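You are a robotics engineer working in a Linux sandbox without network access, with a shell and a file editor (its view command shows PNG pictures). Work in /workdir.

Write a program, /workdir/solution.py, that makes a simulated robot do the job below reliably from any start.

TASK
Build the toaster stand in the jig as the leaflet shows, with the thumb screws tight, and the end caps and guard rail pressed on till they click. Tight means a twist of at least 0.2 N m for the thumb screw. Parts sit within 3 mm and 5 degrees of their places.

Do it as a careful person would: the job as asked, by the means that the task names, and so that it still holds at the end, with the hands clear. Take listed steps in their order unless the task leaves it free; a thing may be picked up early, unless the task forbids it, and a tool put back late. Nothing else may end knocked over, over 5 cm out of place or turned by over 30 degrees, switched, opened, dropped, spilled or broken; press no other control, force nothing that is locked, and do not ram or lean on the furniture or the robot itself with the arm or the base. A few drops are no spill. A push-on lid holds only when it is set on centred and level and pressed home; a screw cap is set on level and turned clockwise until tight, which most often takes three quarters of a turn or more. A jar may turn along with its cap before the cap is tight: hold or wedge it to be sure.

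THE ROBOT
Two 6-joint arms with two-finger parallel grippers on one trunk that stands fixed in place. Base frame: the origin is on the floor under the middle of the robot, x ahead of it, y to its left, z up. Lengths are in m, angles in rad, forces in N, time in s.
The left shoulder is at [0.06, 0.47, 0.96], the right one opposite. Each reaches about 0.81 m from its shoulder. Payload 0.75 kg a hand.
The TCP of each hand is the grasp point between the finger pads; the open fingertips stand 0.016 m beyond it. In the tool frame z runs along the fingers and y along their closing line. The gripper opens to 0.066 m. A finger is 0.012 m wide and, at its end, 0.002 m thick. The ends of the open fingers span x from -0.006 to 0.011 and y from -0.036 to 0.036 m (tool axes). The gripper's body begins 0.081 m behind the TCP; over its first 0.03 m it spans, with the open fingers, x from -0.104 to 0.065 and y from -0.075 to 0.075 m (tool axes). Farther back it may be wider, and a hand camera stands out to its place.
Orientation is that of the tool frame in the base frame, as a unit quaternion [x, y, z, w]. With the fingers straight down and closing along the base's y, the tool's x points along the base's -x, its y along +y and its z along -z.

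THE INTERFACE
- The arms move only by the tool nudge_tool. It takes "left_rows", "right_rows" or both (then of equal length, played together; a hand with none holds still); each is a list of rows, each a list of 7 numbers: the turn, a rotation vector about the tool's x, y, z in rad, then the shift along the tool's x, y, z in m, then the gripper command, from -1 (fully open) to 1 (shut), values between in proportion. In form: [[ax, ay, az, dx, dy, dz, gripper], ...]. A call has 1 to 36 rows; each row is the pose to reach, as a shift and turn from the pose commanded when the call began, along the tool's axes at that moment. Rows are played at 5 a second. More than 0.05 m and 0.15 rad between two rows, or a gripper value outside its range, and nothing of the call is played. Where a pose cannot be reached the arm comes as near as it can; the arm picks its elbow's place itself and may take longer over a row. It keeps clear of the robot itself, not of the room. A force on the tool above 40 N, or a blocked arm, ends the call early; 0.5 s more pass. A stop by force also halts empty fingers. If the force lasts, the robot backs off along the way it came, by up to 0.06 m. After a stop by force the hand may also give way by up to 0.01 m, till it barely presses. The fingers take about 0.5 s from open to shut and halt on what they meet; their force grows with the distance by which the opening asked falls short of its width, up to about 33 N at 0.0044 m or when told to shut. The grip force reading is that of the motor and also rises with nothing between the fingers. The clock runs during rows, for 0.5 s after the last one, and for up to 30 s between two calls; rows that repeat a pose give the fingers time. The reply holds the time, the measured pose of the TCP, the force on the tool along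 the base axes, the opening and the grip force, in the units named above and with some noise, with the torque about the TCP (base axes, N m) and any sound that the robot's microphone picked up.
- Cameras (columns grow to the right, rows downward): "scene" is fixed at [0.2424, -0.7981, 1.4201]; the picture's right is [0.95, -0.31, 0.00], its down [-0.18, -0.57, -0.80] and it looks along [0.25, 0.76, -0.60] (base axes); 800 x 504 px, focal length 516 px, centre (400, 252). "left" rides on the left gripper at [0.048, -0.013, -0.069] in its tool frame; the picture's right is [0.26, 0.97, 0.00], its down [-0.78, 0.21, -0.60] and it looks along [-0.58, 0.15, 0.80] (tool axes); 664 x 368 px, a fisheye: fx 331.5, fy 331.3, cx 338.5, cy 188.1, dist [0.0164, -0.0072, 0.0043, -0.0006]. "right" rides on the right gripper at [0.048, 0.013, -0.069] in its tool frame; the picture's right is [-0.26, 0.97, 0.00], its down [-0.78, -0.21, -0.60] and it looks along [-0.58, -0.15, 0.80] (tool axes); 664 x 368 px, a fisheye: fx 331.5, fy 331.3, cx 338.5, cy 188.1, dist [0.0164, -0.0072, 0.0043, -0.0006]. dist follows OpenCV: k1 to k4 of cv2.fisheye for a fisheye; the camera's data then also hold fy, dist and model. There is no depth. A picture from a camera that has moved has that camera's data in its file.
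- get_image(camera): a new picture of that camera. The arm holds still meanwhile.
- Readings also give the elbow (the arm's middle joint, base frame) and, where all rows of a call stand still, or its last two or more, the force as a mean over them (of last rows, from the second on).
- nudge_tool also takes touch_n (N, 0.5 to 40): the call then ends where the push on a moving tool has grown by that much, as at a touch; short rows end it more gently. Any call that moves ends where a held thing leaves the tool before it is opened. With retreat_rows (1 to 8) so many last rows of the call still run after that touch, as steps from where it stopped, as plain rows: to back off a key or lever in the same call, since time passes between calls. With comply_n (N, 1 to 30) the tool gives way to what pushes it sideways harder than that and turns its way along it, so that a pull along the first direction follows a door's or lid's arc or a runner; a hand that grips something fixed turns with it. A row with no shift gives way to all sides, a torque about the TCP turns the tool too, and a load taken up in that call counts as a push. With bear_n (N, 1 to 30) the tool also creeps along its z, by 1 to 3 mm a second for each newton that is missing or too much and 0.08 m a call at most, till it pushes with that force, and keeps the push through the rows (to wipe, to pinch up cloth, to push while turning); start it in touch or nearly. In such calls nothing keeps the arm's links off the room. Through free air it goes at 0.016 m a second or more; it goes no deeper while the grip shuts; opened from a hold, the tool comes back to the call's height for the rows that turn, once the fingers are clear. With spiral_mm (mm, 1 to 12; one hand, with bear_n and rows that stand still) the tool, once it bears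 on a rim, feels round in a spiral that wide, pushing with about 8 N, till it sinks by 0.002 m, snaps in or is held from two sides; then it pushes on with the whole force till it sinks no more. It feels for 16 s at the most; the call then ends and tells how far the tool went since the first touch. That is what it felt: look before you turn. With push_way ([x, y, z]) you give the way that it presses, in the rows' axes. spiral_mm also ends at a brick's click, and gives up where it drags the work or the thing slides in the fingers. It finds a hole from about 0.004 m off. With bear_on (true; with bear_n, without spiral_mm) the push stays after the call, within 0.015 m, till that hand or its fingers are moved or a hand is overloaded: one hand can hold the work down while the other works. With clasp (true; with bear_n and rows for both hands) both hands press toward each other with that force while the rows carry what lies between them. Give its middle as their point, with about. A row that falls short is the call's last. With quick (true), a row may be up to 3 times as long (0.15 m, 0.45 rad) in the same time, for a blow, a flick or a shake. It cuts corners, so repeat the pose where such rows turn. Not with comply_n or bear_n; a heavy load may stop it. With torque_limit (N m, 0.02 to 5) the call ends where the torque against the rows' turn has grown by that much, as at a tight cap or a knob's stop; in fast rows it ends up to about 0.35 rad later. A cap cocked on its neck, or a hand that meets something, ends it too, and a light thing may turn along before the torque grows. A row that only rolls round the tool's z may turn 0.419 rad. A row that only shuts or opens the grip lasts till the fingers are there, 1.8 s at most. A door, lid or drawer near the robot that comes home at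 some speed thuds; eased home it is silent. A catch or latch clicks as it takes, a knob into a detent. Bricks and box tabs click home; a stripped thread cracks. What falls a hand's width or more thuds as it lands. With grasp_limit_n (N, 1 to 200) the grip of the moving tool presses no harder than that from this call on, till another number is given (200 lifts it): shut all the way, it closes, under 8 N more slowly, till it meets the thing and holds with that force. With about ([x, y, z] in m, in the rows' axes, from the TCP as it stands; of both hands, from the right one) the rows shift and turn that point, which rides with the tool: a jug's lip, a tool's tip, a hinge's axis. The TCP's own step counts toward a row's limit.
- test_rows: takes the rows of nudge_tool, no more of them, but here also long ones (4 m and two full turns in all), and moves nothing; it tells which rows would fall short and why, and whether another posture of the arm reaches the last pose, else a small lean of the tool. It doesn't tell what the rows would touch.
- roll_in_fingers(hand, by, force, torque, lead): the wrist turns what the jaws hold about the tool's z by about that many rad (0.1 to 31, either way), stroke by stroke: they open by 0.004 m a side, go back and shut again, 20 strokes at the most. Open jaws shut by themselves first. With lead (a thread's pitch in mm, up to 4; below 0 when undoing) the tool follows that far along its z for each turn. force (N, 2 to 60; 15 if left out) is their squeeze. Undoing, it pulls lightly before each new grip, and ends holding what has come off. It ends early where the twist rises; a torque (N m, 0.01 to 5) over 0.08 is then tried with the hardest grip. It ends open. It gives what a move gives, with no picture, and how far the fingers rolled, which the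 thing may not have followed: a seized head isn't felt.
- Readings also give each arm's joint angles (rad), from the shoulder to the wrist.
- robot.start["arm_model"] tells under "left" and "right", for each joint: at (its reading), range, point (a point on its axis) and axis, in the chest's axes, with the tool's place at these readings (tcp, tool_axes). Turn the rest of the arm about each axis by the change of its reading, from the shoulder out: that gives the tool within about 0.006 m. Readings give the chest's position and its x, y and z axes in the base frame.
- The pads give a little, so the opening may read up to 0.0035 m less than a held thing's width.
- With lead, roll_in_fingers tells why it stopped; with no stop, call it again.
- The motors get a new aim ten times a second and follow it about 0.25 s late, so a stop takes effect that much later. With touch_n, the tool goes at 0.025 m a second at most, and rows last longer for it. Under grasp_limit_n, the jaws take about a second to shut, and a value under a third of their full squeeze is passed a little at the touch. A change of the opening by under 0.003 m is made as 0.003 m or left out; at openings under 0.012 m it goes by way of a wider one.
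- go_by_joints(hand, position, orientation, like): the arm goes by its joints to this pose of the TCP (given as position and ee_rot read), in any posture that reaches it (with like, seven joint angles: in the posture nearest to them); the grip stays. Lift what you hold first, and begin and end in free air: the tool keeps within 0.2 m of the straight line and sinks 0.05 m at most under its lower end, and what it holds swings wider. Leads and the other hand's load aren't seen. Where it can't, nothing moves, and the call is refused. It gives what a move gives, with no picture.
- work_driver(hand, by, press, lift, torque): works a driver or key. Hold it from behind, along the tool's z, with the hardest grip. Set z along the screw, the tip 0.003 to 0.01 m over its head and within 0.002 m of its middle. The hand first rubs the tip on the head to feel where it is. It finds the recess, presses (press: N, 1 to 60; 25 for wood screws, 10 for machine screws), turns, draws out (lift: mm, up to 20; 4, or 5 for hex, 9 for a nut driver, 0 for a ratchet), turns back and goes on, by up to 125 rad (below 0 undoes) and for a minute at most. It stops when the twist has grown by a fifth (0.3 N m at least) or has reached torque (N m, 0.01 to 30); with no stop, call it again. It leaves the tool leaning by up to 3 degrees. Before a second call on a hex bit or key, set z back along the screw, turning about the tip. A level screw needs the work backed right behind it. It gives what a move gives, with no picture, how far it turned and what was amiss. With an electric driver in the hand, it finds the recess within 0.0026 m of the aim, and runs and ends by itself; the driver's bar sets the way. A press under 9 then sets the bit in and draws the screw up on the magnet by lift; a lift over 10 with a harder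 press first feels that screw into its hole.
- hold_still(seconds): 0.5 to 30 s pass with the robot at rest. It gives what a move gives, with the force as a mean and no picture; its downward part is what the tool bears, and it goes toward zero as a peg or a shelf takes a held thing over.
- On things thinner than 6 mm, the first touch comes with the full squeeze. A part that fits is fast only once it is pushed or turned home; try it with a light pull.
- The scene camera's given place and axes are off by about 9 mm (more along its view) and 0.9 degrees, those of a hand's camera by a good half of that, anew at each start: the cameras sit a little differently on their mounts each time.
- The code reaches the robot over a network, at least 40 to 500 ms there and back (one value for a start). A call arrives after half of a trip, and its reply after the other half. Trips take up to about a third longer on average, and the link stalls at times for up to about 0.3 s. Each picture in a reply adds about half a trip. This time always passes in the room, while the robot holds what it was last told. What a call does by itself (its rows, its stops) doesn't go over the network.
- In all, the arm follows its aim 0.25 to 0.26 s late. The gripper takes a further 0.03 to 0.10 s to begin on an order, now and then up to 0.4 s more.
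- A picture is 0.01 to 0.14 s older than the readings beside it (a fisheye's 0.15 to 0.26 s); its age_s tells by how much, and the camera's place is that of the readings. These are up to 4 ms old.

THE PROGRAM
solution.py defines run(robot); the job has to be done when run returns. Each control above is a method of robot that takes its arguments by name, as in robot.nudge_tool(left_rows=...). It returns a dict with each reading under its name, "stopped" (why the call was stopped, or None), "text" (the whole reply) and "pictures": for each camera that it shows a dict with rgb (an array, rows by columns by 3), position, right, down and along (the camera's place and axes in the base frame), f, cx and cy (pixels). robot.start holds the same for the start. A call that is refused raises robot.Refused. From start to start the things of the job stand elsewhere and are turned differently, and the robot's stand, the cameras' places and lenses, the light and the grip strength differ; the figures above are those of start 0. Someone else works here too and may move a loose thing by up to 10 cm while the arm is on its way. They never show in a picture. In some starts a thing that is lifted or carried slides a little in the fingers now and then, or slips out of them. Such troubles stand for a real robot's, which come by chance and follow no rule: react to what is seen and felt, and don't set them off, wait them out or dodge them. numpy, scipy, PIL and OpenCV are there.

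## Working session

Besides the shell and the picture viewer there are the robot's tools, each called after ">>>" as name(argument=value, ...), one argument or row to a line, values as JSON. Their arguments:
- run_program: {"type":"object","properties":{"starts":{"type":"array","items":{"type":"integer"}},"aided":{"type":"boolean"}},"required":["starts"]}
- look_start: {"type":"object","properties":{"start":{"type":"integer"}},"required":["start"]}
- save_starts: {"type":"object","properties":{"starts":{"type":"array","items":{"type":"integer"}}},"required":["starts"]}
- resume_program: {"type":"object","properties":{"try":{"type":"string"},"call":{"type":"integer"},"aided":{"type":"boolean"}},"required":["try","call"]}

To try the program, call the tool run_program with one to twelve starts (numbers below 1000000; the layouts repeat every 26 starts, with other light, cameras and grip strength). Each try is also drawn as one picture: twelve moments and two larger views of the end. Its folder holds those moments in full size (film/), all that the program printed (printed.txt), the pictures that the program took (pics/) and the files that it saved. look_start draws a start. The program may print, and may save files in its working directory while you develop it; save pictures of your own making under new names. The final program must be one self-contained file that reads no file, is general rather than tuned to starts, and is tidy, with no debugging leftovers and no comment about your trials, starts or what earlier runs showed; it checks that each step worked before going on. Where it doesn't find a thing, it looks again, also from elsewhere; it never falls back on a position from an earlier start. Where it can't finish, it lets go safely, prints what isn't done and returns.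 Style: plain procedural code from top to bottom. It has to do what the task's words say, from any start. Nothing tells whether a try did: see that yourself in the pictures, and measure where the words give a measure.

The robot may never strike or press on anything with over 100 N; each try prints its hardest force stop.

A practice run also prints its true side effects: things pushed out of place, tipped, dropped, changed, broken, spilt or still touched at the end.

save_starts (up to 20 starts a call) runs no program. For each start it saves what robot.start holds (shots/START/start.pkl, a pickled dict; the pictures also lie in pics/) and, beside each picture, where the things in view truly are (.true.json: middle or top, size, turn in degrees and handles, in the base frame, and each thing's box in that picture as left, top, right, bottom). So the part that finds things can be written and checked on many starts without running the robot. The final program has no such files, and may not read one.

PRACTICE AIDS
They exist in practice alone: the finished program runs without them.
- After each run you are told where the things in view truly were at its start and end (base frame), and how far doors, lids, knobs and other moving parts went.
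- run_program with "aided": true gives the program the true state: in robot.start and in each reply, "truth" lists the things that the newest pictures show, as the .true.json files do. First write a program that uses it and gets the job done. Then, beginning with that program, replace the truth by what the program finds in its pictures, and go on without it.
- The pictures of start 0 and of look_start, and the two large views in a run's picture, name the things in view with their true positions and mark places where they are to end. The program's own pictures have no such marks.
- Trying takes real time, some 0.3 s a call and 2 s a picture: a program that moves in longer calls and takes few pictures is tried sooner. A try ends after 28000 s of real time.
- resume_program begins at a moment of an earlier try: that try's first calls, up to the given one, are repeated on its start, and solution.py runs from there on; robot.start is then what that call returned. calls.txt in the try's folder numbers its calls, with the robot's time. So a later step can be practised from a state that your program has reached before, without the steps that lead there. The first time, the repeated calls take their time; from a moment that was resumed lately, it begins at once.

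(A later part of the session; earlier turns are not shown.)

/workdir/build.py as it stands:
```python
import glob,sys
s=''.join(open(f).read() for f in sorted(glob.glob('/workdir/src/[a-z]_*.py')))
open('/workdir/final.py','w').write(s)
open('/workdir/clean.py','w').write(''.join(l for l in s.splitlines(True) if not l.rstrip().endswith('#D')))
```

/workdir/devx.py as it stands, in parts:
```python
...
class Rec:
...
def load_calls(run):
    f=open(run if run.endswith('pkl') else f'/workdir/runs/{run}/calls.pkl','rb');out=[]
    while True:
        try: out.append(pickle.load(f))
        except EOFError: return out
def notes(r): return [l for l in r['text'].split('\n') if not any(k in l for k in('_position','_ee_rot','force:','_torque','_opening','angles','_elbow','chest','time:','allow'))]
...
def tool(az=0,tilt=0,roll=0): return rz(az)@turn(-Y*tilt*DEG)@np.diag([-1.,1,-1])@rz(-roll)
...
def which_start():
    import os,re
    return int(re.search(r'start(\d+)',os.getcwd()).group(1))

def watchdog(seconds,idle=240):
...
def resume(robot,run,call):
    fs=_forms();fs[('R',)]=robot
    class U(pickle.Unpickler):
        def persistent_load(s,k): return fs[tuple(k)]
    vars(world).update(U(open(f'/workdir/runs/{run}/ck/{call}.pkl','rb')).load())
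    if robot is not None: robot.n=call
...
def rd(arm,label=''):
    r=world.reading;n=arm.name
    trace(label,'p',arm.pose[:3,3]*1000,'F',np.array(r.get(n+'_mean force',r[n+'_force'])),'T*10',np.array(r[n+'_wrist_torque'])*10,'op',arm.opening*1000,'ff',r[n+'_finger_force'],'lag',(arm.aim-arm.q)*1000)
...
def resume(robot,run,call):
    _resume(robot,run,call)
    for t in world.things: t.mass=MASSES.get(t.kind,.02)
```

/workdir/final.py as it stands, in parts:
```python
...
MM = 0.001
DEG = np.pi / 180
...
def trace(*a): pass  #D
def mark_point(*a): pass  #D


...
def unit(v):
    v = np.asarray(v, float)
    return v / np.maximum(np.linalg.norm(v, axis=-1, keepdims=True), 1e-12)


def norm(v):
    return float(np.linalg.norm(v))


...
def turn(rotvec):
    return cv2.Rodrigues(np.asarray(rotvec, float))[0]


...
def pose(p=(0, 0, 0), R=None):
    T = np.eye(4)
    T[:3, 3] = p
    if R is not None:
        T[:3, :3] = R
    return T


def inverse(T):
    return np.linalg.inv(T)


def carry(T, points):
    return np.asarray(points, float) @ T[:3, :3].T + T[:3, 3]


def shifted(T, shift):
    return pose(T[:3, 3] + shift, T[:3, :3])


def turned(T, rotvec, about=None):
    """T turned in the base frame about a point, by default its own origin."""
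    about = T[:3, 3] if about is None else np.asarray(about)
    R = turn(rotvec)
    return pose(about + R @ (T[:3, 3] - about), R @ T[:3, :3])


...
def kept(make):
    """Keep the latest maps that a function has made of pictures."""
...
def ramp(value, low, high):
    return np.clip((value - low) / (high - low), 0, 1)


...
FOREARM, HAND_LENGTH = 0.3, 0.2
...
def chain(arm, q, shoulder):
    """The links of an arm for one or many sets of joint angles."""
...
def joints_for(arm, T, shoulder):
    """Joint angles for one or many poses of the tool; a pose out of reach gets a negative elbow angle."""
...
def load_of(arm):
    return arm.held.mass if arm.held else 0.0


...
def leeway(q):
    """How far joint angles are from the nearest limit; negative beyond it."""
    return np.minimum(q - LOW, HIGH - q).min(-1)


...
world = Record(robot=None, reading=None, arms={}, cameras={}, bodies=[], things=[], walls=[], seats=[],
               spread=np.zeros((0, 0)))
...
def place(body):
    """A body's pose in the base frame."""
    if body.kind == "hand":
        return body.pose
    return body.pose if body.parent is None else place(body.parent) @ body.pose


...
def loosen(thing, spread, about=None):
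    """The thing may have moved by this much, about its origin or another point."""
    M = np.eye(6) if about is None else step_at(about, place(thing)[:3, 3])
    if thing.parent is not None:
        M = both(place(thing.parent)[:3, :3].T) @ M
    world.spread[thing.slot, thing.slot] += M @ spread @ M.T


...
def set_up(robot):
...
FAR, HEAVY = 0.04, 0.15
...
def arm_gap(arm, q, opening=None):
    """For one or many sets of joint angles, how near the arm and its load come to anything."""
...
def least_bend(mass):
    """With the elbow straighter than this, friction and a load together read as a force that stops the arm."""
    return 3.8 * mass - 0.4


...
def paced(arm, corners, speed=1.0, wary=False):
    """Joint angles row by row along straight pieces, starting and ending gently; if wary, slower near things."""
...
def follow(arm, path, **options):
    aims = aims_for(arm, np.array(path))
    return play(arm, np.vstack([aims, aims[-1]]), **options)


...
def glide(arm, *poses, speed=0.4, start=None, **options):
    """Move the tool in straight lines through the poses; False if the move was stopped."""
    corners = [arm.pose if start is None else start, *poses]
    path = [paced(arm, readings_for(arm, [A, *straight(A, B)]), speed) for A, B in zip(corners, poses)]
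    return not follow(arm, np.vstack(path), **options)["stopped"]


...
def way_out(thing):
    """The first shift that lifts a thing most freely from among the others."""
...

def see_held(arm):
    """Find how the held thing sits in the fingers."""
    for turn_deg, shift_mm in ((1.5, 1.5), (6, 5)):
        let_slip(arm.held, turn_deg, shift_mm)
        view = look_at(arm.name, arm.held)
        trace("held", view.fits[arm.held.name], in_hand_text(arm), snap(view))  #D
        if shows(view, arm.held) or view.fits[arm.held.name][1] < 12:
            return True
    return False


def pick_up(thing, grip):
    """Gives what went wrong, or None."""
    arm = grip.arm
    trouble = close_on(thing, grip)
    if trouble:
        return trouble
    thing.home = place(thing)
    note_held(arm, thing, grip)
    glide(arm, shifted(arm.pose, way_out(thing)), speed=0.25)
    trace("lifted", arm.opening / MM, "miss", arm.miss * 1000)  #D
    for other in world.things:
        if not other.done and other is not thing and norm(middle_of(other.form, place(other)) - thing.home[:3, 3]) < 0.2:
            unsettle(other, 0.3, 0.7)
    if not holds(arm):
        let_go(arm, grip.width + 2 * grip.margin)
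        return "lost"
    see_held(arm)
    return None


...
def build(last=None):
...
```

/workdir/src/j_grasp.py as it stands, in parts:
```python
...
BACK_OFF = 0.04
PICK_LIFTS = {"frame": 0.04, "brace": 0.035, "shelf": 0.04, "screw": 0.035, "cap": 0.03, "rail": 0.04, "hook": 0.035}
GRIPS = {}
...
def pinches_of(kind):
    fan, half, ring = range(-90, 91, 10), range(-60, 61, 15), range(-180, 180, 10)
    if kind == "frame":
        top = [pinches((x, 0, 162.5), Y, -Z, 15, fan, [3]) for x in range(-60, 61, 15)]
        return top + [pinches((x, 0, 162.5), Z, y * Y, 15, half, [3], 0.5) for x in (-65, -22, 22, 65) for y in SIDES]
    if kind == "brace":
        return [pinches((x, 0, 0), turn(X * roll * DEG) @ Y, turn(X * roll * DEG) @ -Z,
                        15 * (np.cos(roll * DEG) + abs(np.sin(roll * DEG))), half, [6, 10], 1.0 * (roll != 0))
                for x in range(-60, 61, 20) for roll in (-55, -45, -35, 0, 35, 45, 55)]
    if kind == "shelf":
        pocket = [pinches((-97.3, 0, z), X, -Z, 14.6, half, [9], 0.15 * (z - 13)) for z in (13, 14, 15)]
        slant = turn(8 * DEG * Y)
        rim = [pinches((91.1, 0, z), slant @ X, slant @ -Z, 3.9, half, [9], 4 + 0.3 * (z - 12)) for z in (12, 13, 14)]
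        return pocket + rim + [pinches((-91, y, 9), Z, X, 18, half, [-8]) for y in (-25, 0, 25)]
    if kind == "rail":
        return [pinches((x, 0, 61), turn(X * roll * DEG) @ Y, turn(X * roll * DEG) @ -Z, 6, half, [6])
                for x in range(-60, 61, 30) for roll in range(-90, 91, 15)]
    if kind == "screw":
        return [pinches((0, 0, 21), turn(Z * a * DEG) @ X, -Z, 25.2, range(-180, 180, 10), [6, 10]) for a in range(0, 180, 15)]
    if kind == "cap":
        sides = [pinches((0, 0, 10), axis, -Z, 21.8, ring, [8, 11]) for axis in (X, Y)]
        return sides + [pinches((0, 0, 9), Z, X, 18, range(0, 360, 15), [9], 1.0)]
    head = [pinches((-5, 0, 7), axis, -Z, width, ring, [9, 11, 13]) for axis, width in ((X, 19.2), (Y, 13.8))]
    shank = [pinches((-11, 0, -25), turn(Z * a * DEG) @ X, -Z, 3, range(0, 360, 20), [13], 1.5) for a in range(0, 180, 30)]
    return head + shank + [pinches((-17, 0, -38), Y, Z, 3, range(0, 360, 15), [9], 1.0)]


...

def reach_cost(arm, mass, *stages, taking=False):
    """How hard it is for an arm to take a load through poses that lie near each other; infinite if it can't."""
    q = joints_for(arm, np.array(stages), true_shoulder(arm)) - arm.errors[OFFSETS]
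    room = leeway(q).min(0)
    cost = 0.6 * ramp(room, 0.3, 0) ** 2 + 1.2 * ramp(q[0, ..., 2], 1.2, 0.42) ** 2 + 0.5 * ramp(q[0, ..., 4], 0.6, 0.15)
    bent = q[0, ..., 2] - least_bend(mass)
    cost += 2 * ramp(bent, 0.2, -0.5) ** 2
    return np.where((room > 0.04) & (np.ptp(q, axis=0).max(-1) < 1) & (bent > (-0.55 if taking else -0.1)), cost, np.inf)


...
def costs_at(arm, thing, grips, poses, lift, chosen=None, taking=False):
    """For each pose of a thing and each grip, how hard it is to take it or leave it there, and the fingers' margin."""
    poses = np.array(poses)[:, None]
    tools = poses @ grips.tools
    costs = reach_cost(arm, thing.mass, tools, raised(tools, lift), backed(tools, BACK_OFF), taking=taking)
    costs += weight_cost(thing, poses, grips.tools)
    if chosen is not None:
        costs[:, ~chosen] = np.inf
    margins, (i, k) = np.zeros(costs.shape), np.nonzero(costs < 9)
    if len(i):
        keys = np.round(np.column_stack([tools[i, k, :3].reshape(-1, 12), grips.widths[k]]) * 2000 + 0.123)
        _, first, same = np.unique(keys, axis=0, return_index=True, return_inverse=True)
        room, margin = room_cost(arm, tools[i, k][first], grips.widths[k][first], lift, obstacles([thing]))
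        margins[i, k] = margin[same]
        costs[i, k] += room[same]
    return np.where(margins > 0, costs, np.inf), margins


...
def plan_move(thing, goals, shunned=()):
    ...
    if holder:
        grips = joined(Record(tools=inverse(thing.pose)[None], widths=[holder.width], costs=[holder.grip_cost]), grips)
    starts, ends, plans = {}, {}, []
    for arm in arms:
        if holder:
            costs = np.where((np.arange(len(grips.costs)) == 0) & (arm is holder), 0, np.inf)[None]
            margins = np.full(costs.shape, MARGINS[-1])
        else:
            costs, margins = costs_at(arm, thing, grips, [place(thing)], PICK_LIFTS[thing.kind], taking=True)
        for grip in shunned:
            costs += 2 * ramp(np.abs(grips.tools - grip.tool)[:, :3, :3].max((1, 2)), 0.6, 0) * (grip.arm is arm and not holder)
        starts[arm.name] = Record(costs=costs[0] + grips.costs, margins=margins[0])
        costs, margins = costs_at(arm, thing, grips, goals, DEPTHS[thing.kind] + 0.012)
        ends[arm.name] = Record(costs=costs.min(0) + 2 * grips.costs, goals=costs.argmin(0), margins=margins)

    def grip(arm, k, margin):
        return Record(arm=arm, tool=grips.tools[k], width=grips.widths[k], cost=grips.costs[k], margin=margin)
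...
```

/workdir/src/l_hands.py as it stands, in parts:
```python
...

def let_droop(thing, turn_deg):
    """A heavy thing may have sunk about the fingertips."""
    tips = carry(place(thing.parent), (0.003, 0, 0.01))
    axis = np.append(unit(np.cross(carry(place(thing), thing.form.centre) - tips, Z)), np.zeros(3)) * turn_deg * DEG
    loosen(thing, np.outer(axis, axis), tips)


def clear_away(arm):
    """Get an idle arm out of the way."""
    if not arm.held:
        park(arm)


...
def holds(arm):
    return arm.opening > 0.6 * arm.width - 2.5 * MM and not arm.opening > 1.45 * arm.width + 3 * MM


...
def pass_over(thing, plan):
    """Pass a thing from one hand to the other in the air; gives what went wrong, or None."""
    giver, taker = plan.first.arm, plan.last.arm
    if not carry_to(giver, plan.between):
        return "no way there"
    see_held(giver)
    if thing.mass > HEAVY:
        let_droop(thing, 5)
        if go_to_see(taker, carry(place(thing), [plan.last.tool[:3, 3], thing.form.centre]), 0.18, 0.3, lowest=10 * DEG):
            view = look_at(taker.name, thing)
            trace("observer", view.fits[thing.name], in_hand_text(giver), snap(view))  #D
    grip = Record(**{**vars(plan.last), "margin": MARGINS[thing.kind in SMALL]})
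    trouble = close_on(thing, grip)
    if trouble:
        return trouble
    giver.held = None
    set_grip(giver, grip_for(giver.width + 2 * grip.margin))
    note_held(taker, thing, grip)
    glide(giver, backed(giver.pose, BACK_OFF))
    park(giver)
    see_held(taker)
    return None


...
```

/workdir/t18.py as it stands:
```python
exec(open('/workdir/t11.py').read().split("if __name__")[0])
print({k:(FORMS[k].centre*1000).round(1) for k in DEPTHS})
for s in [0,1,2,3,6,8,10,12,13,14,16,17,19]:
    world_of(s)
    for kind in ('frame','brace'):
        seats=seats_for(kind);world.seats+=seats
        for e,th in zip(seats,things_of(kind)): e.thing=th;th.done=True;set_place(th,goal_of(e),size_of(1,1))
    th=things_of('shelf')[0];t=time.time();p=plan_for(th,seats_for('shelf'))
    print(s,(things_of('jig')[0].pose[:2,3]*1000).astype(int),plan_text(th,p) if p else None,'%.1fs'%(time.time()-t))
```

```bash
cd /workdir; python - <<'E'
p='src/l_hands.py';s=open(p).read()
s=s.replace('''def see_held(arm):''','''def draw_in(arm):
    """Bend a stretched arm under its load. Shoulder and elbow never turn against each other, as that reads as a force."""
    more = least_bend(load_of(arm)) - arm.q[2]
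    for rise in np.linspace(0.4, 1.6, 7) * more if more > 0 else []:
        swings = np.array([(0, 0), (-rise, -0.03), (0.04 - rise, -0.03), (0.06 - rise, more)])
        q = np.tile(arm.q, (4, 1))
        q[:, 1:3] += swings
        links = chain(arm, q, arm.shoulder)
        corners = joints_for(arm, pose(HAND_LENGTH * links.tool[0, :3, 2], links.tool[0, :3, :3]) + [
            pose(wrist) - np.eye(4) for wrist in links.wrist], arm.shoulder)
        path = paced(arm, corners, 0.4)
        trace("draw in", rise, arm_gap(arm, path).min() / MM, leeway(path).min())  #D
        if arm_gap(arm, path).min() > min(arm_gap(arm, arm.q) - 3 * MM, 0.015) and leeway(path).min() > 0:
            follow(arm, path)
            rd(arm, "drawn")  #D
            break


def see_held(arm):''')
s=s.replace('''    glide(arm, shifted(arm.pose, way_out(thing)), speed=0.25)
''','''    if least_bend(thing.mass) > arm.q[2]:
        draw_in(arm)
    else:
        glide(arm, shifted(arm.pose, way_out(thing)), speed=0.25)
''')
open(p,'w').write(s)
E
python build.py; cat > solution.py <<'E'
exec(open('/workdir/final.py').read());exec(open('/workdir/devx.py').read())
def run(robot):
    watchdog(900);robot=Rec(robot);resume(robot,*{10:('014_start10',166),9:('014_start9',231)}[which_start()])
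    build('shelf');mark_point('end')
E
```

```text
(no output)
```

>>> resume_program(
  try="014_start10",
  call=166,
)

```text
start 10: the program ran to its end; ended at 416 s after 12 calls; force stops 3, the hardest at 40 N; side effects: ts shelf is still touched; picture: runs/019_start10/film.png
truly, at the start (base frame, m): assembly jig middle [0.553, -0.24, 0.764], turned -90.0 degrees; side frame middle [0.468, -0.61, 0.851], turned 90.0 degrees; side frame middle [0.468, -0.675, 0.851], turned 90.0 degrees; cross brace middle [0.468, -0.468, 0.764], turned 0.0 degrees; cross brace middle [0.468, -0.512, 0.764], turned 0.0 degrees; cross brace middle [0.468, -0.556, 0.764], turned 0.0 degrees; steel shelf middle [0.473, 0.072, 0.77], turned 0.0 degrees; utensil hook middle [0.359, -0.227, 0.754], turned 81.0 degrees; utensil hook middle [0.368, -0.19, 0.784], turned -92.0 degrees; utensil hook middle [0.373, -0.102, 0.754], turned 161.0 degrees; utensil hook middle [0.368, -0.29, 0.784], turned -90.0 degrees; utensil hook middle [0.373, -0.403, 0.754], turned 101.0 degrees; guard rail middle [0.473, 0.215, 0.781], turned 0.0 degrees; thumb screw middle [0.308, -0.053, 0.749], turned 61.0 degrees; end cap middle [0.311, -0.272, 0.758], turned -90.0 degrees; thumb screw middle [0.285, -0.13, 0.758], turned -128.0 degrees
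truly, at the end (base frame, m): assembly jig middle [0.553, -0.24, 0.764], turned -90.0 degrees; side frame middle [0.553, -0.11, 0.854], turned -90.0 degrees; side frame middle [0.553, -0.37, 0.854], turned 90.0 degrees; cross brace middle [0.494, -0.239, 0.809], turned 90.0 degrees; cross brace middle [0.614, -0.239, 0.809], turned 90.0 degrees; cross brace middle [0.554, -0.24, 0.809], turned 90.0 degrees; steel shelf middle [0.468, 0.08, 0.77], turned 2.0 degrees; utensil hook middle [0.359, -0.227, 0.754], turned 81.0 degrees; utensil hook middle [0.368, -0.19, 0.784], turned -92.0 degrees; utensil hook middle [0.373, -0.102, 0.754], turned 161.0 degrees; utensil hook middle [0.368, -0.29, 0.784], turned -90.0 degrees; utensil hook middle [0.373, -0.403, 0.754], turned 101.0 degrees; guard rail middle [0.473, 0.215, 0.781], turned 0.0 degrees; thumb screw middle [0.308, -0.053, 0.749], turned 61.0 degrees; end cap middle [0.311, -0.272, 0.758], turned -90.0 degrees; thumb screw middle [0.285, -0.13, 0.758], turned -128.0 degrees
```

```bash
cd /workdir; cat runs/019_start10/log.txt | cut -c1-220
```

```text
166 0/1 CK shelf
166 0/1 PLAN shelf 1 hand over 8.29 l t45 az0 m9 [-97   4  23] -> r t90 az0 m9 [-83 -28   9] shelf
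168 6/1 pre-grasp shelf 1 (0.83 117) 
169 7/1 bring 3.13 -0.92
170 9/1 bring 1.55 -0.49
171 10/1 near (0.82 487) 
172 11/1 bring 0.14 -0.13
173 12/1 shut 14.7 of 14.6
173 12/1 draw in 0.19 -24.1 0.19
173 12/1 draw in 0.28 -2.55 0.19
173 12/1 draw in 0.37 8.98 0.19
174 14/1 !! nudge_tool stopped in row 5 (left hand): the force on the tool passed its limit at 40 N (the readings are from after the stop); the commanded pose is now the measured one ()
174 14/1 drawn p [468.9 -8.3 786.9] F [0.4 -0.7 -2.6] T*10 [0.3 -1.0 0.3] op 15.0 ff 32.6 lag [0.0 0.0 0.0 0.0 0.0 0.0]
174 14/1 lifted 15.0 miss [-2.7 309.7 -482.5 160.3 135.2 -212.6]
175 16/2 held (0.83 171) [0.0 0.0 0.0 0.0 0.0 0.0] op 15.0 
175 16/2 CK shelf
175 16/2 PLAN shelf 1 hand over 5.20 l t44 az4 m5 [-98   3  24] -> r t90 az0 m9 [-83 -28   9] shelf
176 19/2 !! nudge_tool stopped in row 4 (left hand): the force on the tool passed its limit at 40 N (the readings are from after the stop); the commanded pose is now the measured one ()
178 30/2 !! nudge_tool stopped in row 4 (left hand): the force on the tool passed its limit at 40 N (the readings are from after the stop); the commanded pose is now the measured one ()
178 30/2 TROUBLE no way there
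178 30/2 CK end
```

```bash
cd /workdir; python - <<'E'
p='src/l_hands.py';s=open(p).read()
old=s[s.index('def draw_in(arm):'):s.index('def see_held(arm):')]
new='''def swung(arm, swings):
    """Joint angles after swings of the shoulder and the elbow, with the tool's axes kept."""
    links = chain(arm, arm.q + np.pad(swings, ((0, 0), (1, 3))), arm.shoulder)
    return joints_for(arm, np.array([shifted(links.tool[0], wrist - links.wrist[0]) for wrist in links.wrist]), arm.shoulder)


def draw_in(arm):
    """Bend a stretched arm under its load. Shoulder and elbow never turn against each other, as that reads as a force."""
    more = least_bend(load_of(arm)) - arm.q[2]
    for rise in np.linspace(0.4, 1.6, 7) * more:
        straighter = -0.03 - 0.2 * rise
        corners = swung(arm, [(0, 0), (-0.02, -0.03), (-rise, straighter), (0.04 - rise, straighter), (0.07 - rise, more)])
        path = np.vstack([paced(arm, corners[:4], 0.2), paced(arm, corners[3:], 0.4)])
        trace("draw in", rise, arm_gap(arm, path).min() / MM, leeway(path).min())  #D
        if arm_gap(arm, path).min() > min(arm_gap(arm, arm.q) - 6 * MM, 0.015) and leeway(path).min() > 0:
            for part in np.array_split(path, 8):  #D
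                if follow(arm, part)["stopped"]: break  #D
                rd(arm, "drawn %s" % arm.q.round(2))  #D
            break


'''
s=s.replace(old,new)
open(p,'w').write(s)
E
python build.py
```

```text
(no output)
```

>>> resume_program(
  try="014_start10",
  call=166,
)

```text
start 10: the program ran to its end; ended at 416 s after 12 calls; force stops 3, the hardest at 40 N; side effects: ts shelf is still touched; picture: runs/020_start10/film.png
truly, at the start (base frame, m): assembly jig middle [0.553, -0.24, 0.764], turned -90.0 degrees; side frame middle [0.468, -0.61, 0.851], turned 90.0 degrees; side frame middle [0.468, -0.675, 0.851], turned 90.0 degrees; cross brace middle [0.468, -0.468, 0.764], turned 0.0 degrees; cross brace middle [0.468, -0.512, 0.764], turned 0.0 degrees; cross brace middle [0.468, -0.556, 0.764], turned 0.0 degrees; steel shelf middle [0.473, 0.072, 0.77], turned 0.0 degrees; utensil hook middle [0.359, -0.227, 0.754], turned 81.0 degrees; utensil hook middle [0.368, -0.19, 0.784], turned -92.0 degrees; utensil hook middle [0.373, -0.102, 0.754], turned 161.0 degrees; utensil hook middle [0.368, -0.29, 0.784], turned -90.0 degrees; utensil hook middle [0.373, -0.403, 0.754], turned 101.0 degrees; guard rail middle [0.473, 0.215, 0.781], turned 0.0 degrees; thumb screw middle [0.308, -0.053, 0.749], turned 61.0 degrees; end cap middle [0.311, -0.272, 0.758], turned -90.0 degrees; thumb screw middle [0.285, -0.13, 0.758], turned -128.0 degrees
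truly, at the end (base frame, m): assembly jig middle [0.553, -0.24, 0.764], turned -90.0 degrees; side frame middle [0.553, -0.11, 0.854], turned -90.0 degrees; side frame middle [0.553, -0.37, 0.854], turned 90.0 degrees; cross brace middle [0.494, -0.239, 0.809], turned 90.0 degrees; cross brace middle [0.614, -0.239, 0.809], turned 90.0 degrees; cross brace middle [0.554, -0.24, 0.809], turned 90.0 degrees; steel shelf middle [0.462, 0.073, 0.77], turned 1.0 degrees; utensil hook middle [0.359, -0.227, 0.754], turned 81.0 degrees; utensil hook middle [0.368, -0.19, 0.784], turned -92.0 degrees; utensil hook middle [0.373, -0.102, 0.754], turned 161.0 degrees; utensil hook middle [0.368, -0.29, 0.784], turned -90.0 degrees; utensil hook middle [0.373, -0.403, 0.754], turned 101.0 degrees; guard rail middle [0.473, 0.215, 0.781], turned 0.0 degrees; thumb screw middle [0.308, -0.053, 0.749], turned 61.0 degrees; end cap middle [0.311, -0.272, 0.758], turned -90.0 degrees; thumb screw middle [0.285, -0.13, 0.758], turned -128.0 degrees
```

```bash
cd /workdir; cat runs/020_start10/log.txt | cut -c1-220
```

```text
166 0/1 CK shelf
166 0/1 PLAN shelf 1 hand over 8.29 l t45 az0 m9 [-97   4  23] -> r t90 az0 m9 [-83 -28   9] shelf
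168 6/1 pre-grasp shelf 1 (0.83 117) 
169 8/1 bring 2.76 -0.63
170 9/1 bring 0.84 -0.52
171 10/1 near (0.81 491) 
172 12/1 bring 0.79 0.10
173 13/1 shut 14.9 of 14.6
173 13/1 draw in 0.19 -29.2 0.18
173 13/1 draw in 0.28 -2.04 0.18
173 13/1 draw in 0.37 6.56 0.18
174 17/1 !! nudge_tool stopped in row 7 (left hand): the force on the tool passed its limit at 40 N (the readings are from after the stop); the commanded pose is now the measured one ()
174 17/1 lifted 15.1 miss [-1.3 56.5 -9.0 2.1 -8.6 47.8]
175 18/2 held (0.82 193) [0.0 0.0 0.0 0.0 0.0 0.0] op 15.1 
175 18/2 CK shelf
175 18/2 PLAN shelf 1 hand over 5.70 l t43 az2 m5 [-98   3  24] -> r t90 az0 m9 [-83 -28   9] shelf
176 22/2 !! nudge_tool stopped in row 4 (left hand): the force on the tool passed its limit at 40 N (the readings are from after the stop); the commanded pose is now the measured one ()
178 32/2 !! nudge_tool stopped in row 4 (left hand): the force on the tool passed its limit at 40 N (the readings are from after the stop); the commanded pose is now the measured one ()
178 32/2 TROUBLE no way there
178 32/2 CK end
```

```bash
cd /workdir; python - <<'E'
p='src/l_hands.py';s=open(p).read()
old=s[s.index('def swung(arm, swings):'):s.index('def see_held(arm):')]
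s=s.replace(old,'')
s=s.replace('''    if least_bend(thing.mass) > arm.q[2]:
        draw_in(arm)
    else:
        glide(arm, shifted(arm.pose, way_out(thing)), speed=0.25)
''','''    shut = arm.opening
    glide(arm, shifted(arm.pose, way_out(thing)), speed=0.25)
    if thing.mass > 0.4:
        let_droop(thing, (arm.opening - shut) / 0.013, 3)
''')
old=s[s.index('def let_droop'):s.index('def clear_away')]
s=s.replace(old,'''def let_droop(thing, angle, doubt_deg):
    """A heavy thing has sunk about the fingertips by about this angle."""
    tool = place(thing.parent)
    tips = carry(tool, (0.003, 0, 0.01))
    axis = np.append(unit(np.cross(tips - carry(place(thing), thing.form.centre), Z)), np.zeros(3))
    thing.pose = inverse(tool) @ turned(place(thing), angle * axis[:3], tips)
    loosen(thing, np.outer(axis, axis) * (doubt_deg * DEG) ** 2, tips)


''')
s=s.replace('''    if thing.mass > HEAVY:
        let_droop(thing, 5)''','''    if thing.mass > 0.4:
        let_droop(thing, 0, 3)''')
s=s.replace('''    return arm.opening > 0.6 * arm.width - 2.5 * MM and not arm.opening > 1.45 * arm.width + 3 * MM''','''    return 0.6 * arm.width - 1.2 * MM < arm.opening < 1.45 * arm.width + 4 * MM''')
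open(p,'w').write(s)
p='src/j_grasp.py';s=open(p).read()
s=s.replace('''    cost += 2 * ramp(bent, 0.2, -0.5) ** 2
    return np.where((room > 0.04) & (np.ptp(q, axis=0).max(-1) < 1) & (bent > (-0.55 if taking else -0.1)), cost, np.inf)''','''    cost += 2 * ramp(bent, 0.2, -0.3) ** 2
    return np.where((room > 0.04) & (np.ptp(q, axis=0).max(-1) < 1) & (bent > (-0.25 if mass > HEAVY else -9)), cost, np.inf)''').replace(' & (bent > (-0.25 if mass > HEAVY else -9))',' & (bent > -0.22)')
s=s.replace(', taking=False','').replace(', taking=taking','').replace(', taking=True','')
s=s.replace('[9], 4 + 0.3 * (z - 12))','[9], 2 + 0.3 * (z - 12))').replace('"shelf": 0.04, "screw": 0.035','"shelf": 0.08, "screw": 0.035')
open(p,'w').write(s)
E
python build.py; python t18.py
```

```text
{'frame': array([  0. ,   0.5, 104.1]), 'brace': array([0., 0., 0.]), 'shelf': array([-4.1,  0. ,  3.5]), 'screw': array([ 0. ,  0. , 16.3]), 'cap': array([0., 0., 9.]), 'rail': array([ 0. ,  0. , 49.5]), 'hook': array([-6.3,  0. , -2. ])}
0 [603 -40] hand over 6.34 l t45 az-0 m9 [-97   4  23] -> r t90 az15 m9 [-84 -20   9] shelf 0.1s
1 [553 -40] hand over 6.31 l t45 az-0 m9 [-97   4  23] -> r t90 az15 m9 [-84 -20   9] shelf 0.1s
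2 [603 -90] hand over 6.17 l t45 az-0 m9 [-97   4  23] -> r t90 az15 m9 [-84 -20   9] shelf 0.1s
3 [ 573 -189] hand over 7.84 l t17 az-25 m5 [92 -1 22] -> r t90 az3 m9 [-83  -3   9] shelf 0.1s
6 [ 553 -190] hand over 7.51 l t45 az-0 m9 [-97   4  23] -> r t90 az0 m9 [-83 -28   9] shelf 0.1s
8 [ 603 -140] hand over 7.21 l t45 az-0 m9 [-97   4  23] -> r t90 az0 m9 [-83 -28   9] shelf 0.1s
10 [ 553 -240] hand over 7.91 l t17 az-27 m5 [92  5 21] -> r t90 az0 m9 [-83  -3   9] shelf 0.1s
12 [ 653 -190] hand over 8.76 l t17 az-28 m5 [92  5 21] -> r t90 az0 m9 [-83  -3   9] shelf 0.0s
13 [553 -90] hand over 6.19 l t45 az-0 m9 [-97   4  23] -> r t90 az15 m9 [-84 -20   9] shelf 0.1s
14 [ 553 -140] hand over 6.47 l t45 az2 m9 [-97   4  23] -> r t90 az0 m9 [-83 -28   9] shelf 0.1s
16 [ 603 -240] hand over 8.17 l t17 az-27 m5 [92  5 21] -> r t90 az0 m9 [-83   3   9] shelf 0.0s
17 [ 603 -190] hand over 8.28 l t17 az-27 m5 [92  5 21] -> r t90 az0 m9 [-83  -3   9] shelf 0.1s
19 [ 653 -140] hand over 8.51 l t17 az-27 m5 [92  5 21] -> r t90 az0 m9 [-83  -3   9] shelf 0.0s
```

>>> resume_program(
  try="014_start10",
  call=166,
)

```text
start 10: the program ran to its end; ended at 442 s after 14 calls; force stops 0; side effects: ts shelf is still touched; picture: runs/021_start10/film.png
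truly, at the start (base frame, m): assembly jig middle [0.553, -0.24, 0.764], turned -90.0 degrees; side frame middle [0.468, -0.61, 0.851], turned 90.0 degrees; side frame middle [0.468, -0.675, 0.851], turned 90.0 degrees; cross brace middle [0.468, -0.468, 0.764], turned 0.0 degrees; cross brace middle [0.468, -0.512, 0.764], turned 0.0 degrees; cross brace middle [0.468, -0.556, 0.764], turned 0.0 degrees; steel shelf middle [0.473, 0.072, 0.77], turned 0.0 degrees; utensil hook middle [0.359, -0.227, 0.754], turned 81.0 degrees; utensil hook middle [0.368, -0.19, 0.784], turned -92.0 degrees; utensil hook middle [0.373, -0.102, 0.754], turned 161.0 degrees; utensil hook middle [0.368, -0.29, 0.784], turned -90.0 degrees; utensil hook middle [0.373, -0.403, 0.754], turned 101.0 degrees; guard rail middle [0.473, 0.215, 0.781], turned 0.0 degrees; thumb screw middle [0.308, -0.053, 0.749], turned 61.0 degrees; end cap middle [0.311, -0.272, 0.758], turned -90.0 degrees; thumb screw middle [0.285, -0.13, 0.758], turned -128.0 degrees
truly, at the end (base frame, m): assembly jig middle [0.553, -0.24, 0.764], turned -90.0 degrees; side frame middle [0.553, -0.11, 0.854], turned -90.0 degrees; side frame middle [0.553, -0.37, 0.854], turned 90.0 degrees; cross brace middle [0.494, -0.239, 0.809], turned 90.0 degrees; cross brace middle [0.614, -0.239, 0.809], turned 90.0 degrees; cross brace middle [0.554, -0.24, 0.809], turned 90.0 degrees; steel shelf middle [0.353, 0.187, 0.854], turned -173.0 degrees; utensil hook middle [0.359, -0.227, 0.754], turned 81.0 degrees; utensil hook middle [0.368, -0.19, 0.784], turned -92.0 degrees; utensil hook middle [0.373, -0.102, 0.754], turned 161.0 degrees; utensil hook middle [0.368, -0.29, 0.784], turned -90.0 degrees; utensil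 hook middle [0.373, -0.403, 0.754], turned 101.0 degrees; guard rail middle [0.473, 0.215, 0.781], turned 0.0 degrees; thumb screw middle [0.308, -0.053, 0.749], turned 61.0 degrees; end cap middle [0.311, -0.272, 0.758], turned -90.0 degrees; thumb screw middle [0.285, -0.13, 0.758], turned -128.0 degrees
```

```bash
cd /workdir; cat runs/021_start10/log.txt | cut -c1-220
```

```text
166 0/1 CK shelf
166 1/1 PLAN shelf 1 hand over 7.93 l t17 az-27 m5 [92  5 21] -> r t90 az-15 m9 [-82  26   9] shelf
169 10/1 pre-grasp shelf 1 (0.73 331) 
170 11/1 bring 0.73 -0.44
171 12/1 near (0.70 446) 
172 13/1 bring 1.01 -0.10
173 15/1 shut 3.90 of 3.90
174 19/1 lifted 6.90 miss [-0.4 6.7 -13.3 4.5 1.5 -8.9]
175 20/2 held (0.84 198) [0.0 0.0 0.0 0.0 0.0 0.0] op 6.9 
175 20/2 CK shelf
175 20/2 PLAN shelf 1 hand over 6.02 l t17 az-27 m5 [96  4 22] -> r t90 az0 m9 [-83   3   9] shelf
178 44/2 !! nudge_tool stopped in row 23 (left hand): the arm was blocked; the commanded pose is now the measured one ()
180 52/2 !! nudge_tool stopped in row 9 (left hand): the arm was blocked; the commanded pose is now the measured one ()
180 52/2 TROUBLE no way there
180 52/2 CK end
```

View /workdir/runs/021_start10/film.png

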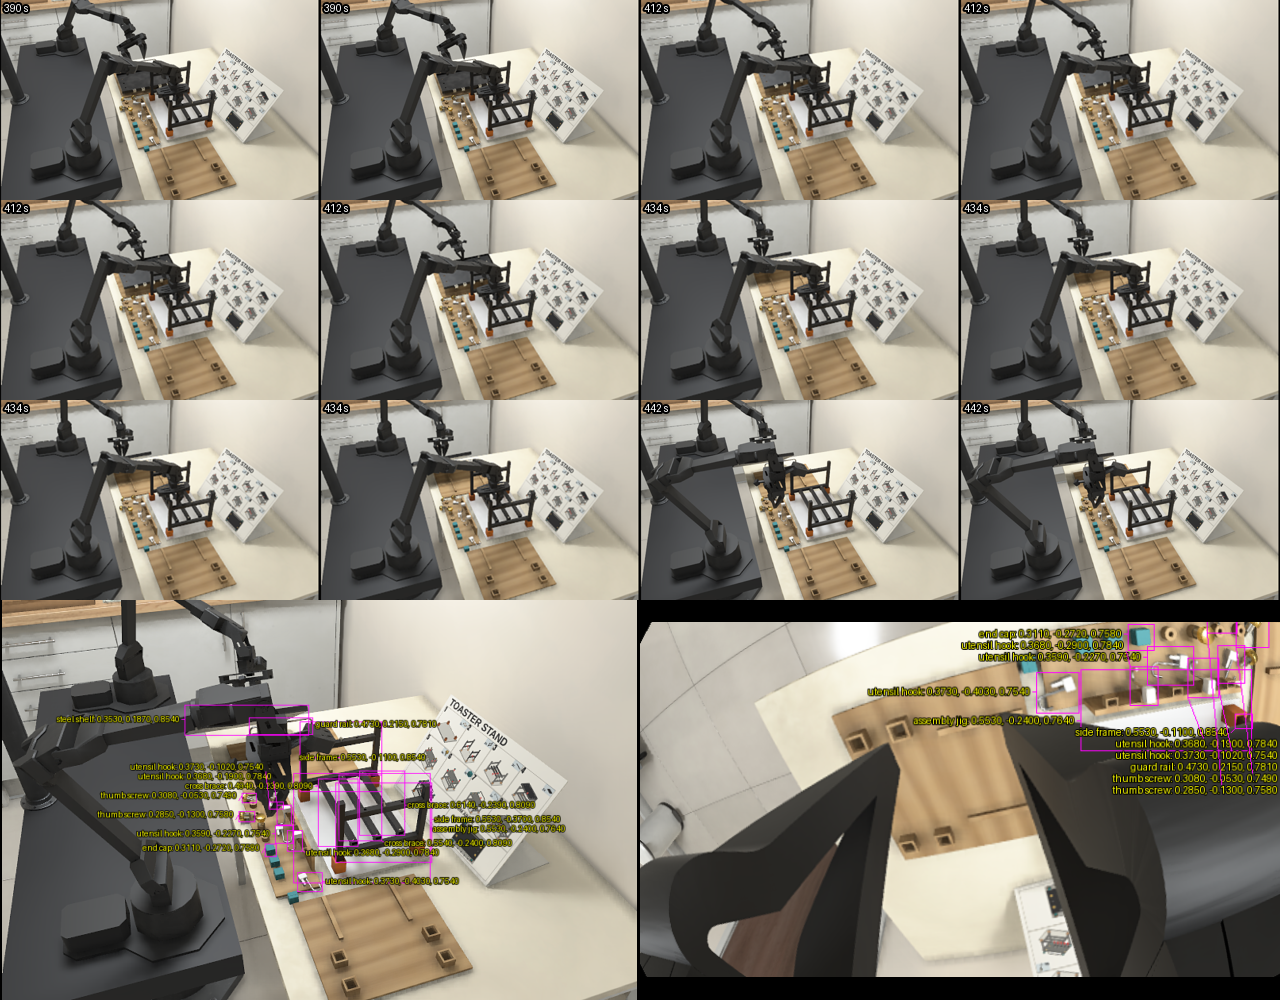

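```bash
cd /workdir; python - <<'E'
exec(open('/workdir/final.py').read());exec(open('/workdir/devx.py').read())
c=load_calls('021_start10')
for i,(k,kw,r) in enumerate(c):
    if i>6: print(166+i,k,[(a,len(b)) for a,b in kw.items() if 'rows' in a],r['left_position'],r['left_joint angles'],r['left_force'],r['left_opening'],r['right_position'],r.get('stopped'))
E
```

```text
173 nudge_tool [('left_rows', 1)] [0.4663, 0.1637, 0.7861] [0.663, 0.597, 0.0, 1.707, -0.096, 0.49, -2.334] [-10.0, 6.9, 3.9] 0.0039 [0.4963, -0.296, 0.8619] None
174 nudge_tool [('left_rows', 10)] [0.4679, 0.1621, 0.866] [0.663, 0.447, 0.0, 1.653, -0.066, 0.693, -2.374] [1.8, -2.8, -14.6] 0.0069 [0.4968, -0.2959, 0.8624] NoneTraceback (most recent call last):
  File "<stdin>", line 4, in <module>
KeyError: 'left_position'
```

```bash
cd /workdir; python - <<'E'
exec(open('/workdir/final.py').read());exec(open('/workdir/devx.py').read())
c=load_calls('021_start10')
for i,(k,kw,r) in enumerate(c):
    if i>6 and k=='nudge_tool': print(166+i,k,[(a,len(b)) for a,b in kw.items() if 'rows' in a],r['time'],r['left_position'],r['left_joint angles'],r['left_force'],r['left_opening'],r['right_position'],notes(r))
resume(None,'021_start10',175)
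arm=world.arms['left'];T=chain(arm,arm.aim,arm.shoulder).tool
for k,kw,r in c[10:13]:
    if 'left_rows' not in kw: continue
    for row in kw['left_rows']:
        P=T@pose(row[3:6],turn(row[:3]));print(P[:3,3].round(3),joints_for(arm,P,arm.shoulder).round(2))
    T=P;print()
E
```

```text
173 nudge_tool [('left_rows', 1)] 408.6 [0.4663, 0.1637, 0.7861] [0.663, 0.597, 0.0, 1.707, -0.096, 0.49, -2.334] [-10.0, 6.9, 3.9] 0.0039 [0.4963, -0.296, 0.8619] []
174 nudge_tool [('left_rows', 10)] 411.5 [0.4679, 0.1621, 0.866] [0.663, 0.447, 0.0, 1.653, -0.066, 0.693, -2.374] [1.8, -2.8, -14.6] 0.0069 [0.4968, -0.2959, 0.8624] []
176 nudge_tool [('left_rows', 36)] 420.6 [0.2869, 0.1354, 1.0034] [0.894, -0.042, 0.0, 1.859, 0.199, 0.997, -0.543] [-6.2, 6.4, -6.0] 0.0076 [0.497, -0.2956, 0.8638] []
177 nudge_tool [('left_rows', 36)] 428.7 [0.3138, 0.1161, 0.9661] [0.829, 0.094, 0.0, 1.833, 0.339, 0.906, 0.693] [-3.6, 6.5, -4.5] 0.0051 [0.497, -0.2955, 0.8644] []
178 nudge_tool [('left_rows', 36)] 434.1 [0.3455, 0.1151, 0.9327] [0.761, 0.201, 0.0, 1.819, 0.421, 0.833, 1.424] [2.2, 1.5, -3.0] 0.0174 [0.498, -0.2953, 0.8647] ['stops so far: 1', 'stopped in row 23 (left hand): the arm was blocked; the commanded pose is now the measured one']
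179 nudge_tool [('right_rows', 19)] 439.0 [0.3457, 0.1153, 0.9323] [0.761, 0.201, 0.0, 1.819, 0.419, 0.831, 1.424] [2.6, 1.5, -3.5] 0.0171 [0.2699, -0.4973, 1.0959] ['stops so far: 1']
180 nudge_tool [('left_rows', 26)] 441.5 [0.3628, 0.1179, 0.9342] [0.73, 0.211, 0.0, 1.803, 0.435, 0.808, 1.513] [2.3, 2.3, -2.9] 0.0171 [0.2691, -0.4975, 1.0957] ['stops so far: 2', 'stopped in row 9 (left hand): the arm was blocked; the commanded pose is now the measured one']
[0.468 0.152 0.903] [ 0.68  0.38  1.65 -0.05  0.7  -2.34]
[0.454 0.148 0.917] [ 0.7   0.33  1.66 -0.04  0.73 -2.3 ]
[0.44  0.145 0.931] [ 0.72  0.29  1.68 -0.03  0.75 -2.25]
[0.426 0.143 0.945] [ 0.74  0.25  1.7  -0.03  0.78 -2.21]
[0.411 0.141 0.958] [ 0.76  0.2   1.72 -0.02  0.81 -2.16]
[0.396 0.14  0.97 ] [ 0.78  0.16  1.73 -0.01  0.84 -2.11]
[0.381 0.14  0.983] [ 0.8   0.11  1.75  0.    0.87 -2.07]
[0.365 0.141 0.994] [ 0.82  0.06  1.77  0.01  0.9  -2.02]
[0.355 0.141 1.001] [ 0.83  0.04  1.78  0.02  0.91 -1.97]
[0.352 0.141 1.002] [ 0.83  0.03  1.78  0.03  0.92 -1.92]
[0.35  0.141 1.003] [ 0.84  0.03  1.79  0.03  0.92 -1.86]
[0.347 0.14  1.004] [ 0.84  0.02  1.79  0.04  0.92 -1.81]
[0.344 0.14  1.005] [ 0.84  0.02  1.79  0.05  0.93 -1.76]
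[0.342 0.14  1.006] [ 0.85  0.01  1.79  0.05  0.93 -1.71]
[0.339 0.139 1.007] [ 0.85  0.01  1.8   0.06  0.93 -1.65]
[0.336 0.139 1.008] [ 0.85  0.    1.8   0.07  0.94 -1.6 ]
[0.334 0.139 1.009] [ 0.85 -0.    1.8   0.07  0.94 -1.55]
[0.331 0.139 1.01 ] [ 0.86 -0.01  1.81  0.08  0.94 -1.5 ]
[0.328 0.138 1.01 ] [ 0.86 -0.01  1.81  0.09  0.94 -1.44]
[0.326 0.138 1.011] [ 0.86 -0.02  1.81  0.09  0.95 -1.39]
[0.323 0.138 1.012] [ 0.86 -0.02  1.81  0.1   0.95 -1.34]
[0.32  0.138 1.013] [ 0.87 -0.03  1.82  0.11  0.95 -1.29]
[0.317 0.137 1.014] [ 0.87 -0.03  1.82  0.11  0.96 -1.23]
[0.315 0.137 1.015] [ 0.87 -0.04  1.82  0.12  0.96 -1.18]
[0.312 0.137 1.016] [ 0.87 -0.04  1.83  0.13  0.96 -1.13]
[0.309 0.137 1.017] [ 0.88 -0.05  1.83  0.13  0.97 -1.07]
[0.306 0.137 1.018] [ 0.88 -0.05  1.83  0.14  0.97 -1.02]
[0.304 0.137 1.018] [ 0.88 -0.06  1.84  0.15  0.97 -0.97]
[0.301 0.136 1.019] [ 0.88 -0.06  1.84  0.15  0.98 -0.92]
[0.298 0.136 1.02 ] [ 0.89 -0.07  1.84  0.16  0.98 -0.86]
[0.295 0.136 1.021] [ 0.89 -0.07  1.84  0.17  0.98 -0.81]
[0.293 0.136 1.022] [ 0.89 -0.08  1.85  0.17  0.99 -0.76]
[0.29  0.136 1.023] [ 0.89 -0.08  1.85  0.18  0.99 -0.71]
[0.287 0.136 1.023] [ 0.9  -0.09  1.85  0.19  0.99 -0.66]
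[0.291 0.133 1.015] [ 0.89 -0.06  1.85  0.19  0.99 -0.61]
[0.293 0.131 1.015] [ 0.89 -0.05  1.84  0.2   0.98 -0.56]

[0.294 0.13  1.014] [ 0.89 -0.05  1.84  0.2   0.98 -0.51]
[0.294 0.129 1.013] [ 0.88 -0.04  1.84  0.21  0.98 -0.46]
[0.295 0.128 1.011] [ 0.88 -0.04  1.84  0.22  0.97 -0.42]
[0.296 0.128 1.01 ] [ 0.88 -0.03  1.84  0.22  0.97 -0.38]
[0.296 0.127 1.009] [ 0.88 -0.03  1.84  0.23  0.97 -0.33]
[0.297 0.126 1.008] [ 0.88 -0.02  1.84  0.23  0.97 -0.29]
[0.298 0.125 1.006] [ 0.88 -0.02  1.83  0.24  0.96 -0.25]
[0.298 0.125 1.005] [ 0.87 -0.02  1.83  0.24  0.96 -0.21]
[0.299 0.124 1.004] [ 0.87 -0.01  1.83  0.24  0.96 -0.17]
[0.3   0.123 1.003] [ 0.87 -0.01  1.83  0.25  0.95 -0.13]
[0.3   0.123 1.002] [ 0.87 -0.    1.83  0.25  0.95 -0.09]
[0.301 0.122 1.001] [ 0.87  0.    1.83  0.26  0.95 -0.06]
[0.301 0.121 0.999] [ 0.87  0.    1.83  0.26  0.95 -0.02]
[0.302 0.121 0.998] [0.86 0.01 1.83 0.27 0.95 0.01]
[0.303 0.12  0.997] [0.86 0.01 1.83 0.27 0.94 0.05]
[0.303 0.12  0.996] [0.86 0.02 1.83 0.28 0.94 0.08]
[0.304 0.119 0.995] [0.86 0.02 1.83 0.28 0.94 0.12]
[0.304 0.118 0.994] [0.86 0.02 1.83 0.28 0.94 0.15]
[0.305 0.118 0.993] [0.86 0.03 1.83 0.29 0.93 0.19]
[0.305 0.117 0.992] [0.86 0.03 1.83 0.29 0.93 0.22]
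[0.306 0.117 0.991] [0.85 0.03 1.83 0.3  0.93 0.25]
[0.306 0.116 0.99 ] [0.85 0.04 1.83 0.3  0.93 0.28]
[0.307 0.116 0.989] [0.85 0.04 1.83 0.3  0.93 0.31]
[0.308 0.115 0.988] [0.85 0.04 1.82 0.31 0.92 0.35]
[0.308 0.115 0.987] [0.85 0.05 1.82 0.31 0.92 0.38]
[0.309 0.114 0.986] [0.85 0.05 1.82 0.32 0.92 0.41]
[0.309 0.114 0.985] [0.85 0.05 1.82 0.32 0.92 0.44]
[0.31  0.113 0.985] [0.84 0.06 1.82 0.32 0.92 0.47]
[0.31  0.113 0.984] [0.84 0.06 1.82 0.33 0.91 0.51]
[0.311 0.112 0.983] [0.84 0.06 1.82 0.33 0.91 0.54]
[0.311 0.112 0.982] [0.84 0.07 1.82 0.34 0.91 0.57]
[0.312 0.111 0.981] [0.84 0.07 1.82 0.34 0.91 0.6 ]
[0.312 0.11  0.98 ] [0.84 0.07 1.82 0.35 0.91 0.63]
[0.313 0.11  0.979] [0.84 0.08 1.82 0.35 0.9  0.67]
[0.314 0.109 0.978] [0.83 0.08 1.82 0.35 0.9  0.7 ]
[0.314 0.109 0.977] [0.83 0.09 1.82 0.36 0.9  0.74]

[0.315 0.108 0.975] [0.83 0.09 1.82 0.36 0.9  0.78]
[0.316 0.108 0.974] [0.83 0.09 1.82 0.37 0.89 0.81]
[0.316 0.107 0.973] [0.83 0.1  1.82 0.37 0.89 0.85]
[0.317 0.106 0.972] [0.83 0.1  1.82 0.38 0.89 0.9 ]
[0.318 0.106 0.97 ] [0.82 0.11 1.81 0.39 0.89 0.95]
[0.319 0.105 0.969] [0.82 0.11 1.81 0.39 0.88 1.  ]
[0.32  0.104 0.967] [0.82 0.12 1.81 0.4  0.88 1.05]
[0.321 0.104 0.966] [0.82 0.12 1.81 0.4  0.88 1.1 ]
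[0.322 0.103 0.964] [0.81 0.13 1.81 0.41 0.87 1.14]
[0.323 0.102 0.963] [0.81 0.13 1.81 0.42 0.87 1.19]
[0.324 0.102 0.961] [0.81 0.14 1.81 0.42 0.87 1.24]
[0.325 0.101 0.96 ] [0.81 0.14 1.81 0.43 0.86 1.29]
[0.326 0.1   0.959] [0.81 0.15 1.81 0.44 0.86 1.34]
[0.327 0.1   0.957] [0.8  0.15 1.81 0.44 0.86 1.39]
[0.328 0.099 0.956] [0.8  0.16 1.81 0.45 0.85 1.43]
[0.329 0.098 0.954] [0.8  0.16 1.8  0.46 0.85 1.48]
[0.33  0.098 0.953] [0.8  0.17 1.8  0.46 0.85 1.53]
[0.331 0.097 0.951] [0.8  0.17 1.8  0.47 0.84 1.58]
[0.332 0.097 0.95 ] [0.79 0.18 1.8  0.47 0.84 1.63]
[0.333 0.096 0.949] [0.79 0.18 1.8  0.48 0.84 1.67]
[0.334 0.095 0.947] [0.79 0.19 1.8  0.49 0.83 1.72]
[0.335 0.095 0.946] [0.79 0.2  1.8  0.49 0.83 1.77]
[0.336 0.094 0.944] [0.79 0.2  1.8  0.5  0.83 1.82]
[0.337 0.094 0.943] [0.78 0.21 1.8  0.5  0.82 1.86]
[0.338 0.093 0.941] [0.78 0.21 1.8  0.51 0.82 1.91]
[0.339 0.093 0.94 ] [0.78 0.22 1.79 0.52 0.82 1.96]
[0.34  0.092 0.938] [0.78 0.22 1.79 0.52 0.81 2.01]
[0.341 0.092 0.937] [0.78 0.23 1.79 0.53 0.81 2.06]
[0.343 0.091 0.936] [0.77 0.23 1.79 0.54 0.81 2.1 ]
[0.344 0.091 0.934] [0.77 0.24 1.79 0.54 0.8  2.15]
[0.345 0.09  0.933] [0.77 0.24 1.79 0.55 0.8  2.2 ]
[0.346 0.09  0.931] [0.77 0.25 1.79 0.55 0.8  2.25]
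[0.347 0.089 0.93 ] [0.77 0.25 1.79 0.56 0.79 2.29]
[0.348 0.089 0.928] [0.76 0.26 1.79 0.56 0.79 2.34]
[0.35  0.089 0.927] [0.76 0.26 1.79 0.57 0.79 2.39]
[0.351 0.088 0.925] [0.76 0.27 1.78 0.58 0.78 2.44]
```

```bash
cd /workdir; cat > solution.py <<'E'
exec(open('/workdir/final.py').read());exec(open('/workdir/devx.py').read())
def swung(arm, swings):
    links = chain(arm, arm.q + np.pad(swings, ((0, 0), (1, 3))), arm.shoulder)
    return joints_for(arm, np.array([shifted(links.tool[0], wrist - links.wrist[0]) for wrist in links.wrist]), arm.shoulder)
def run(robot):
    watchdog(600);robot=Rec(robot);set_up(robot);arm=world.arms['left']
    for q3 in (0.9,0.65,0.48):
        base=np.array([0.1,1.37-q3*0.5-0.25,q3,0,1.0,0])
        for d,sp in (((-.05,.1),.15),((-.05,.1),.4),((.05,-.1),.15),((.05,-.1),.4),((-.1,0),.15),((-.1,0),.4),((0,.1),.15),((.1,.1),.4),((-.1,-.1),.4),((-.1,.1),1)):
            b=base.copy()
            if d[1]<0: b[1:3]-=d
            for k in range(3):
                r=follow(arm,paced(arm,[arm.q,b],0.5))
                if not r['stopped']: break
            c=swung(arm,[(0,0),d]);n=int(max(3,4/sp*.4))
            r=follow(arm,np.linspace(c[0],c[1],n+1)[1:])
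            F=np.array(r['left_force']);trace('q3',q3,np.array(d)*100,sp,'STOP' if r['stopped'] else '',F,norm(F),(arm.aim-arm.q)[1:3]*1000,'moved',(arm.q-c[0])[1:3]*100)
E
```

```text
(no output)
```

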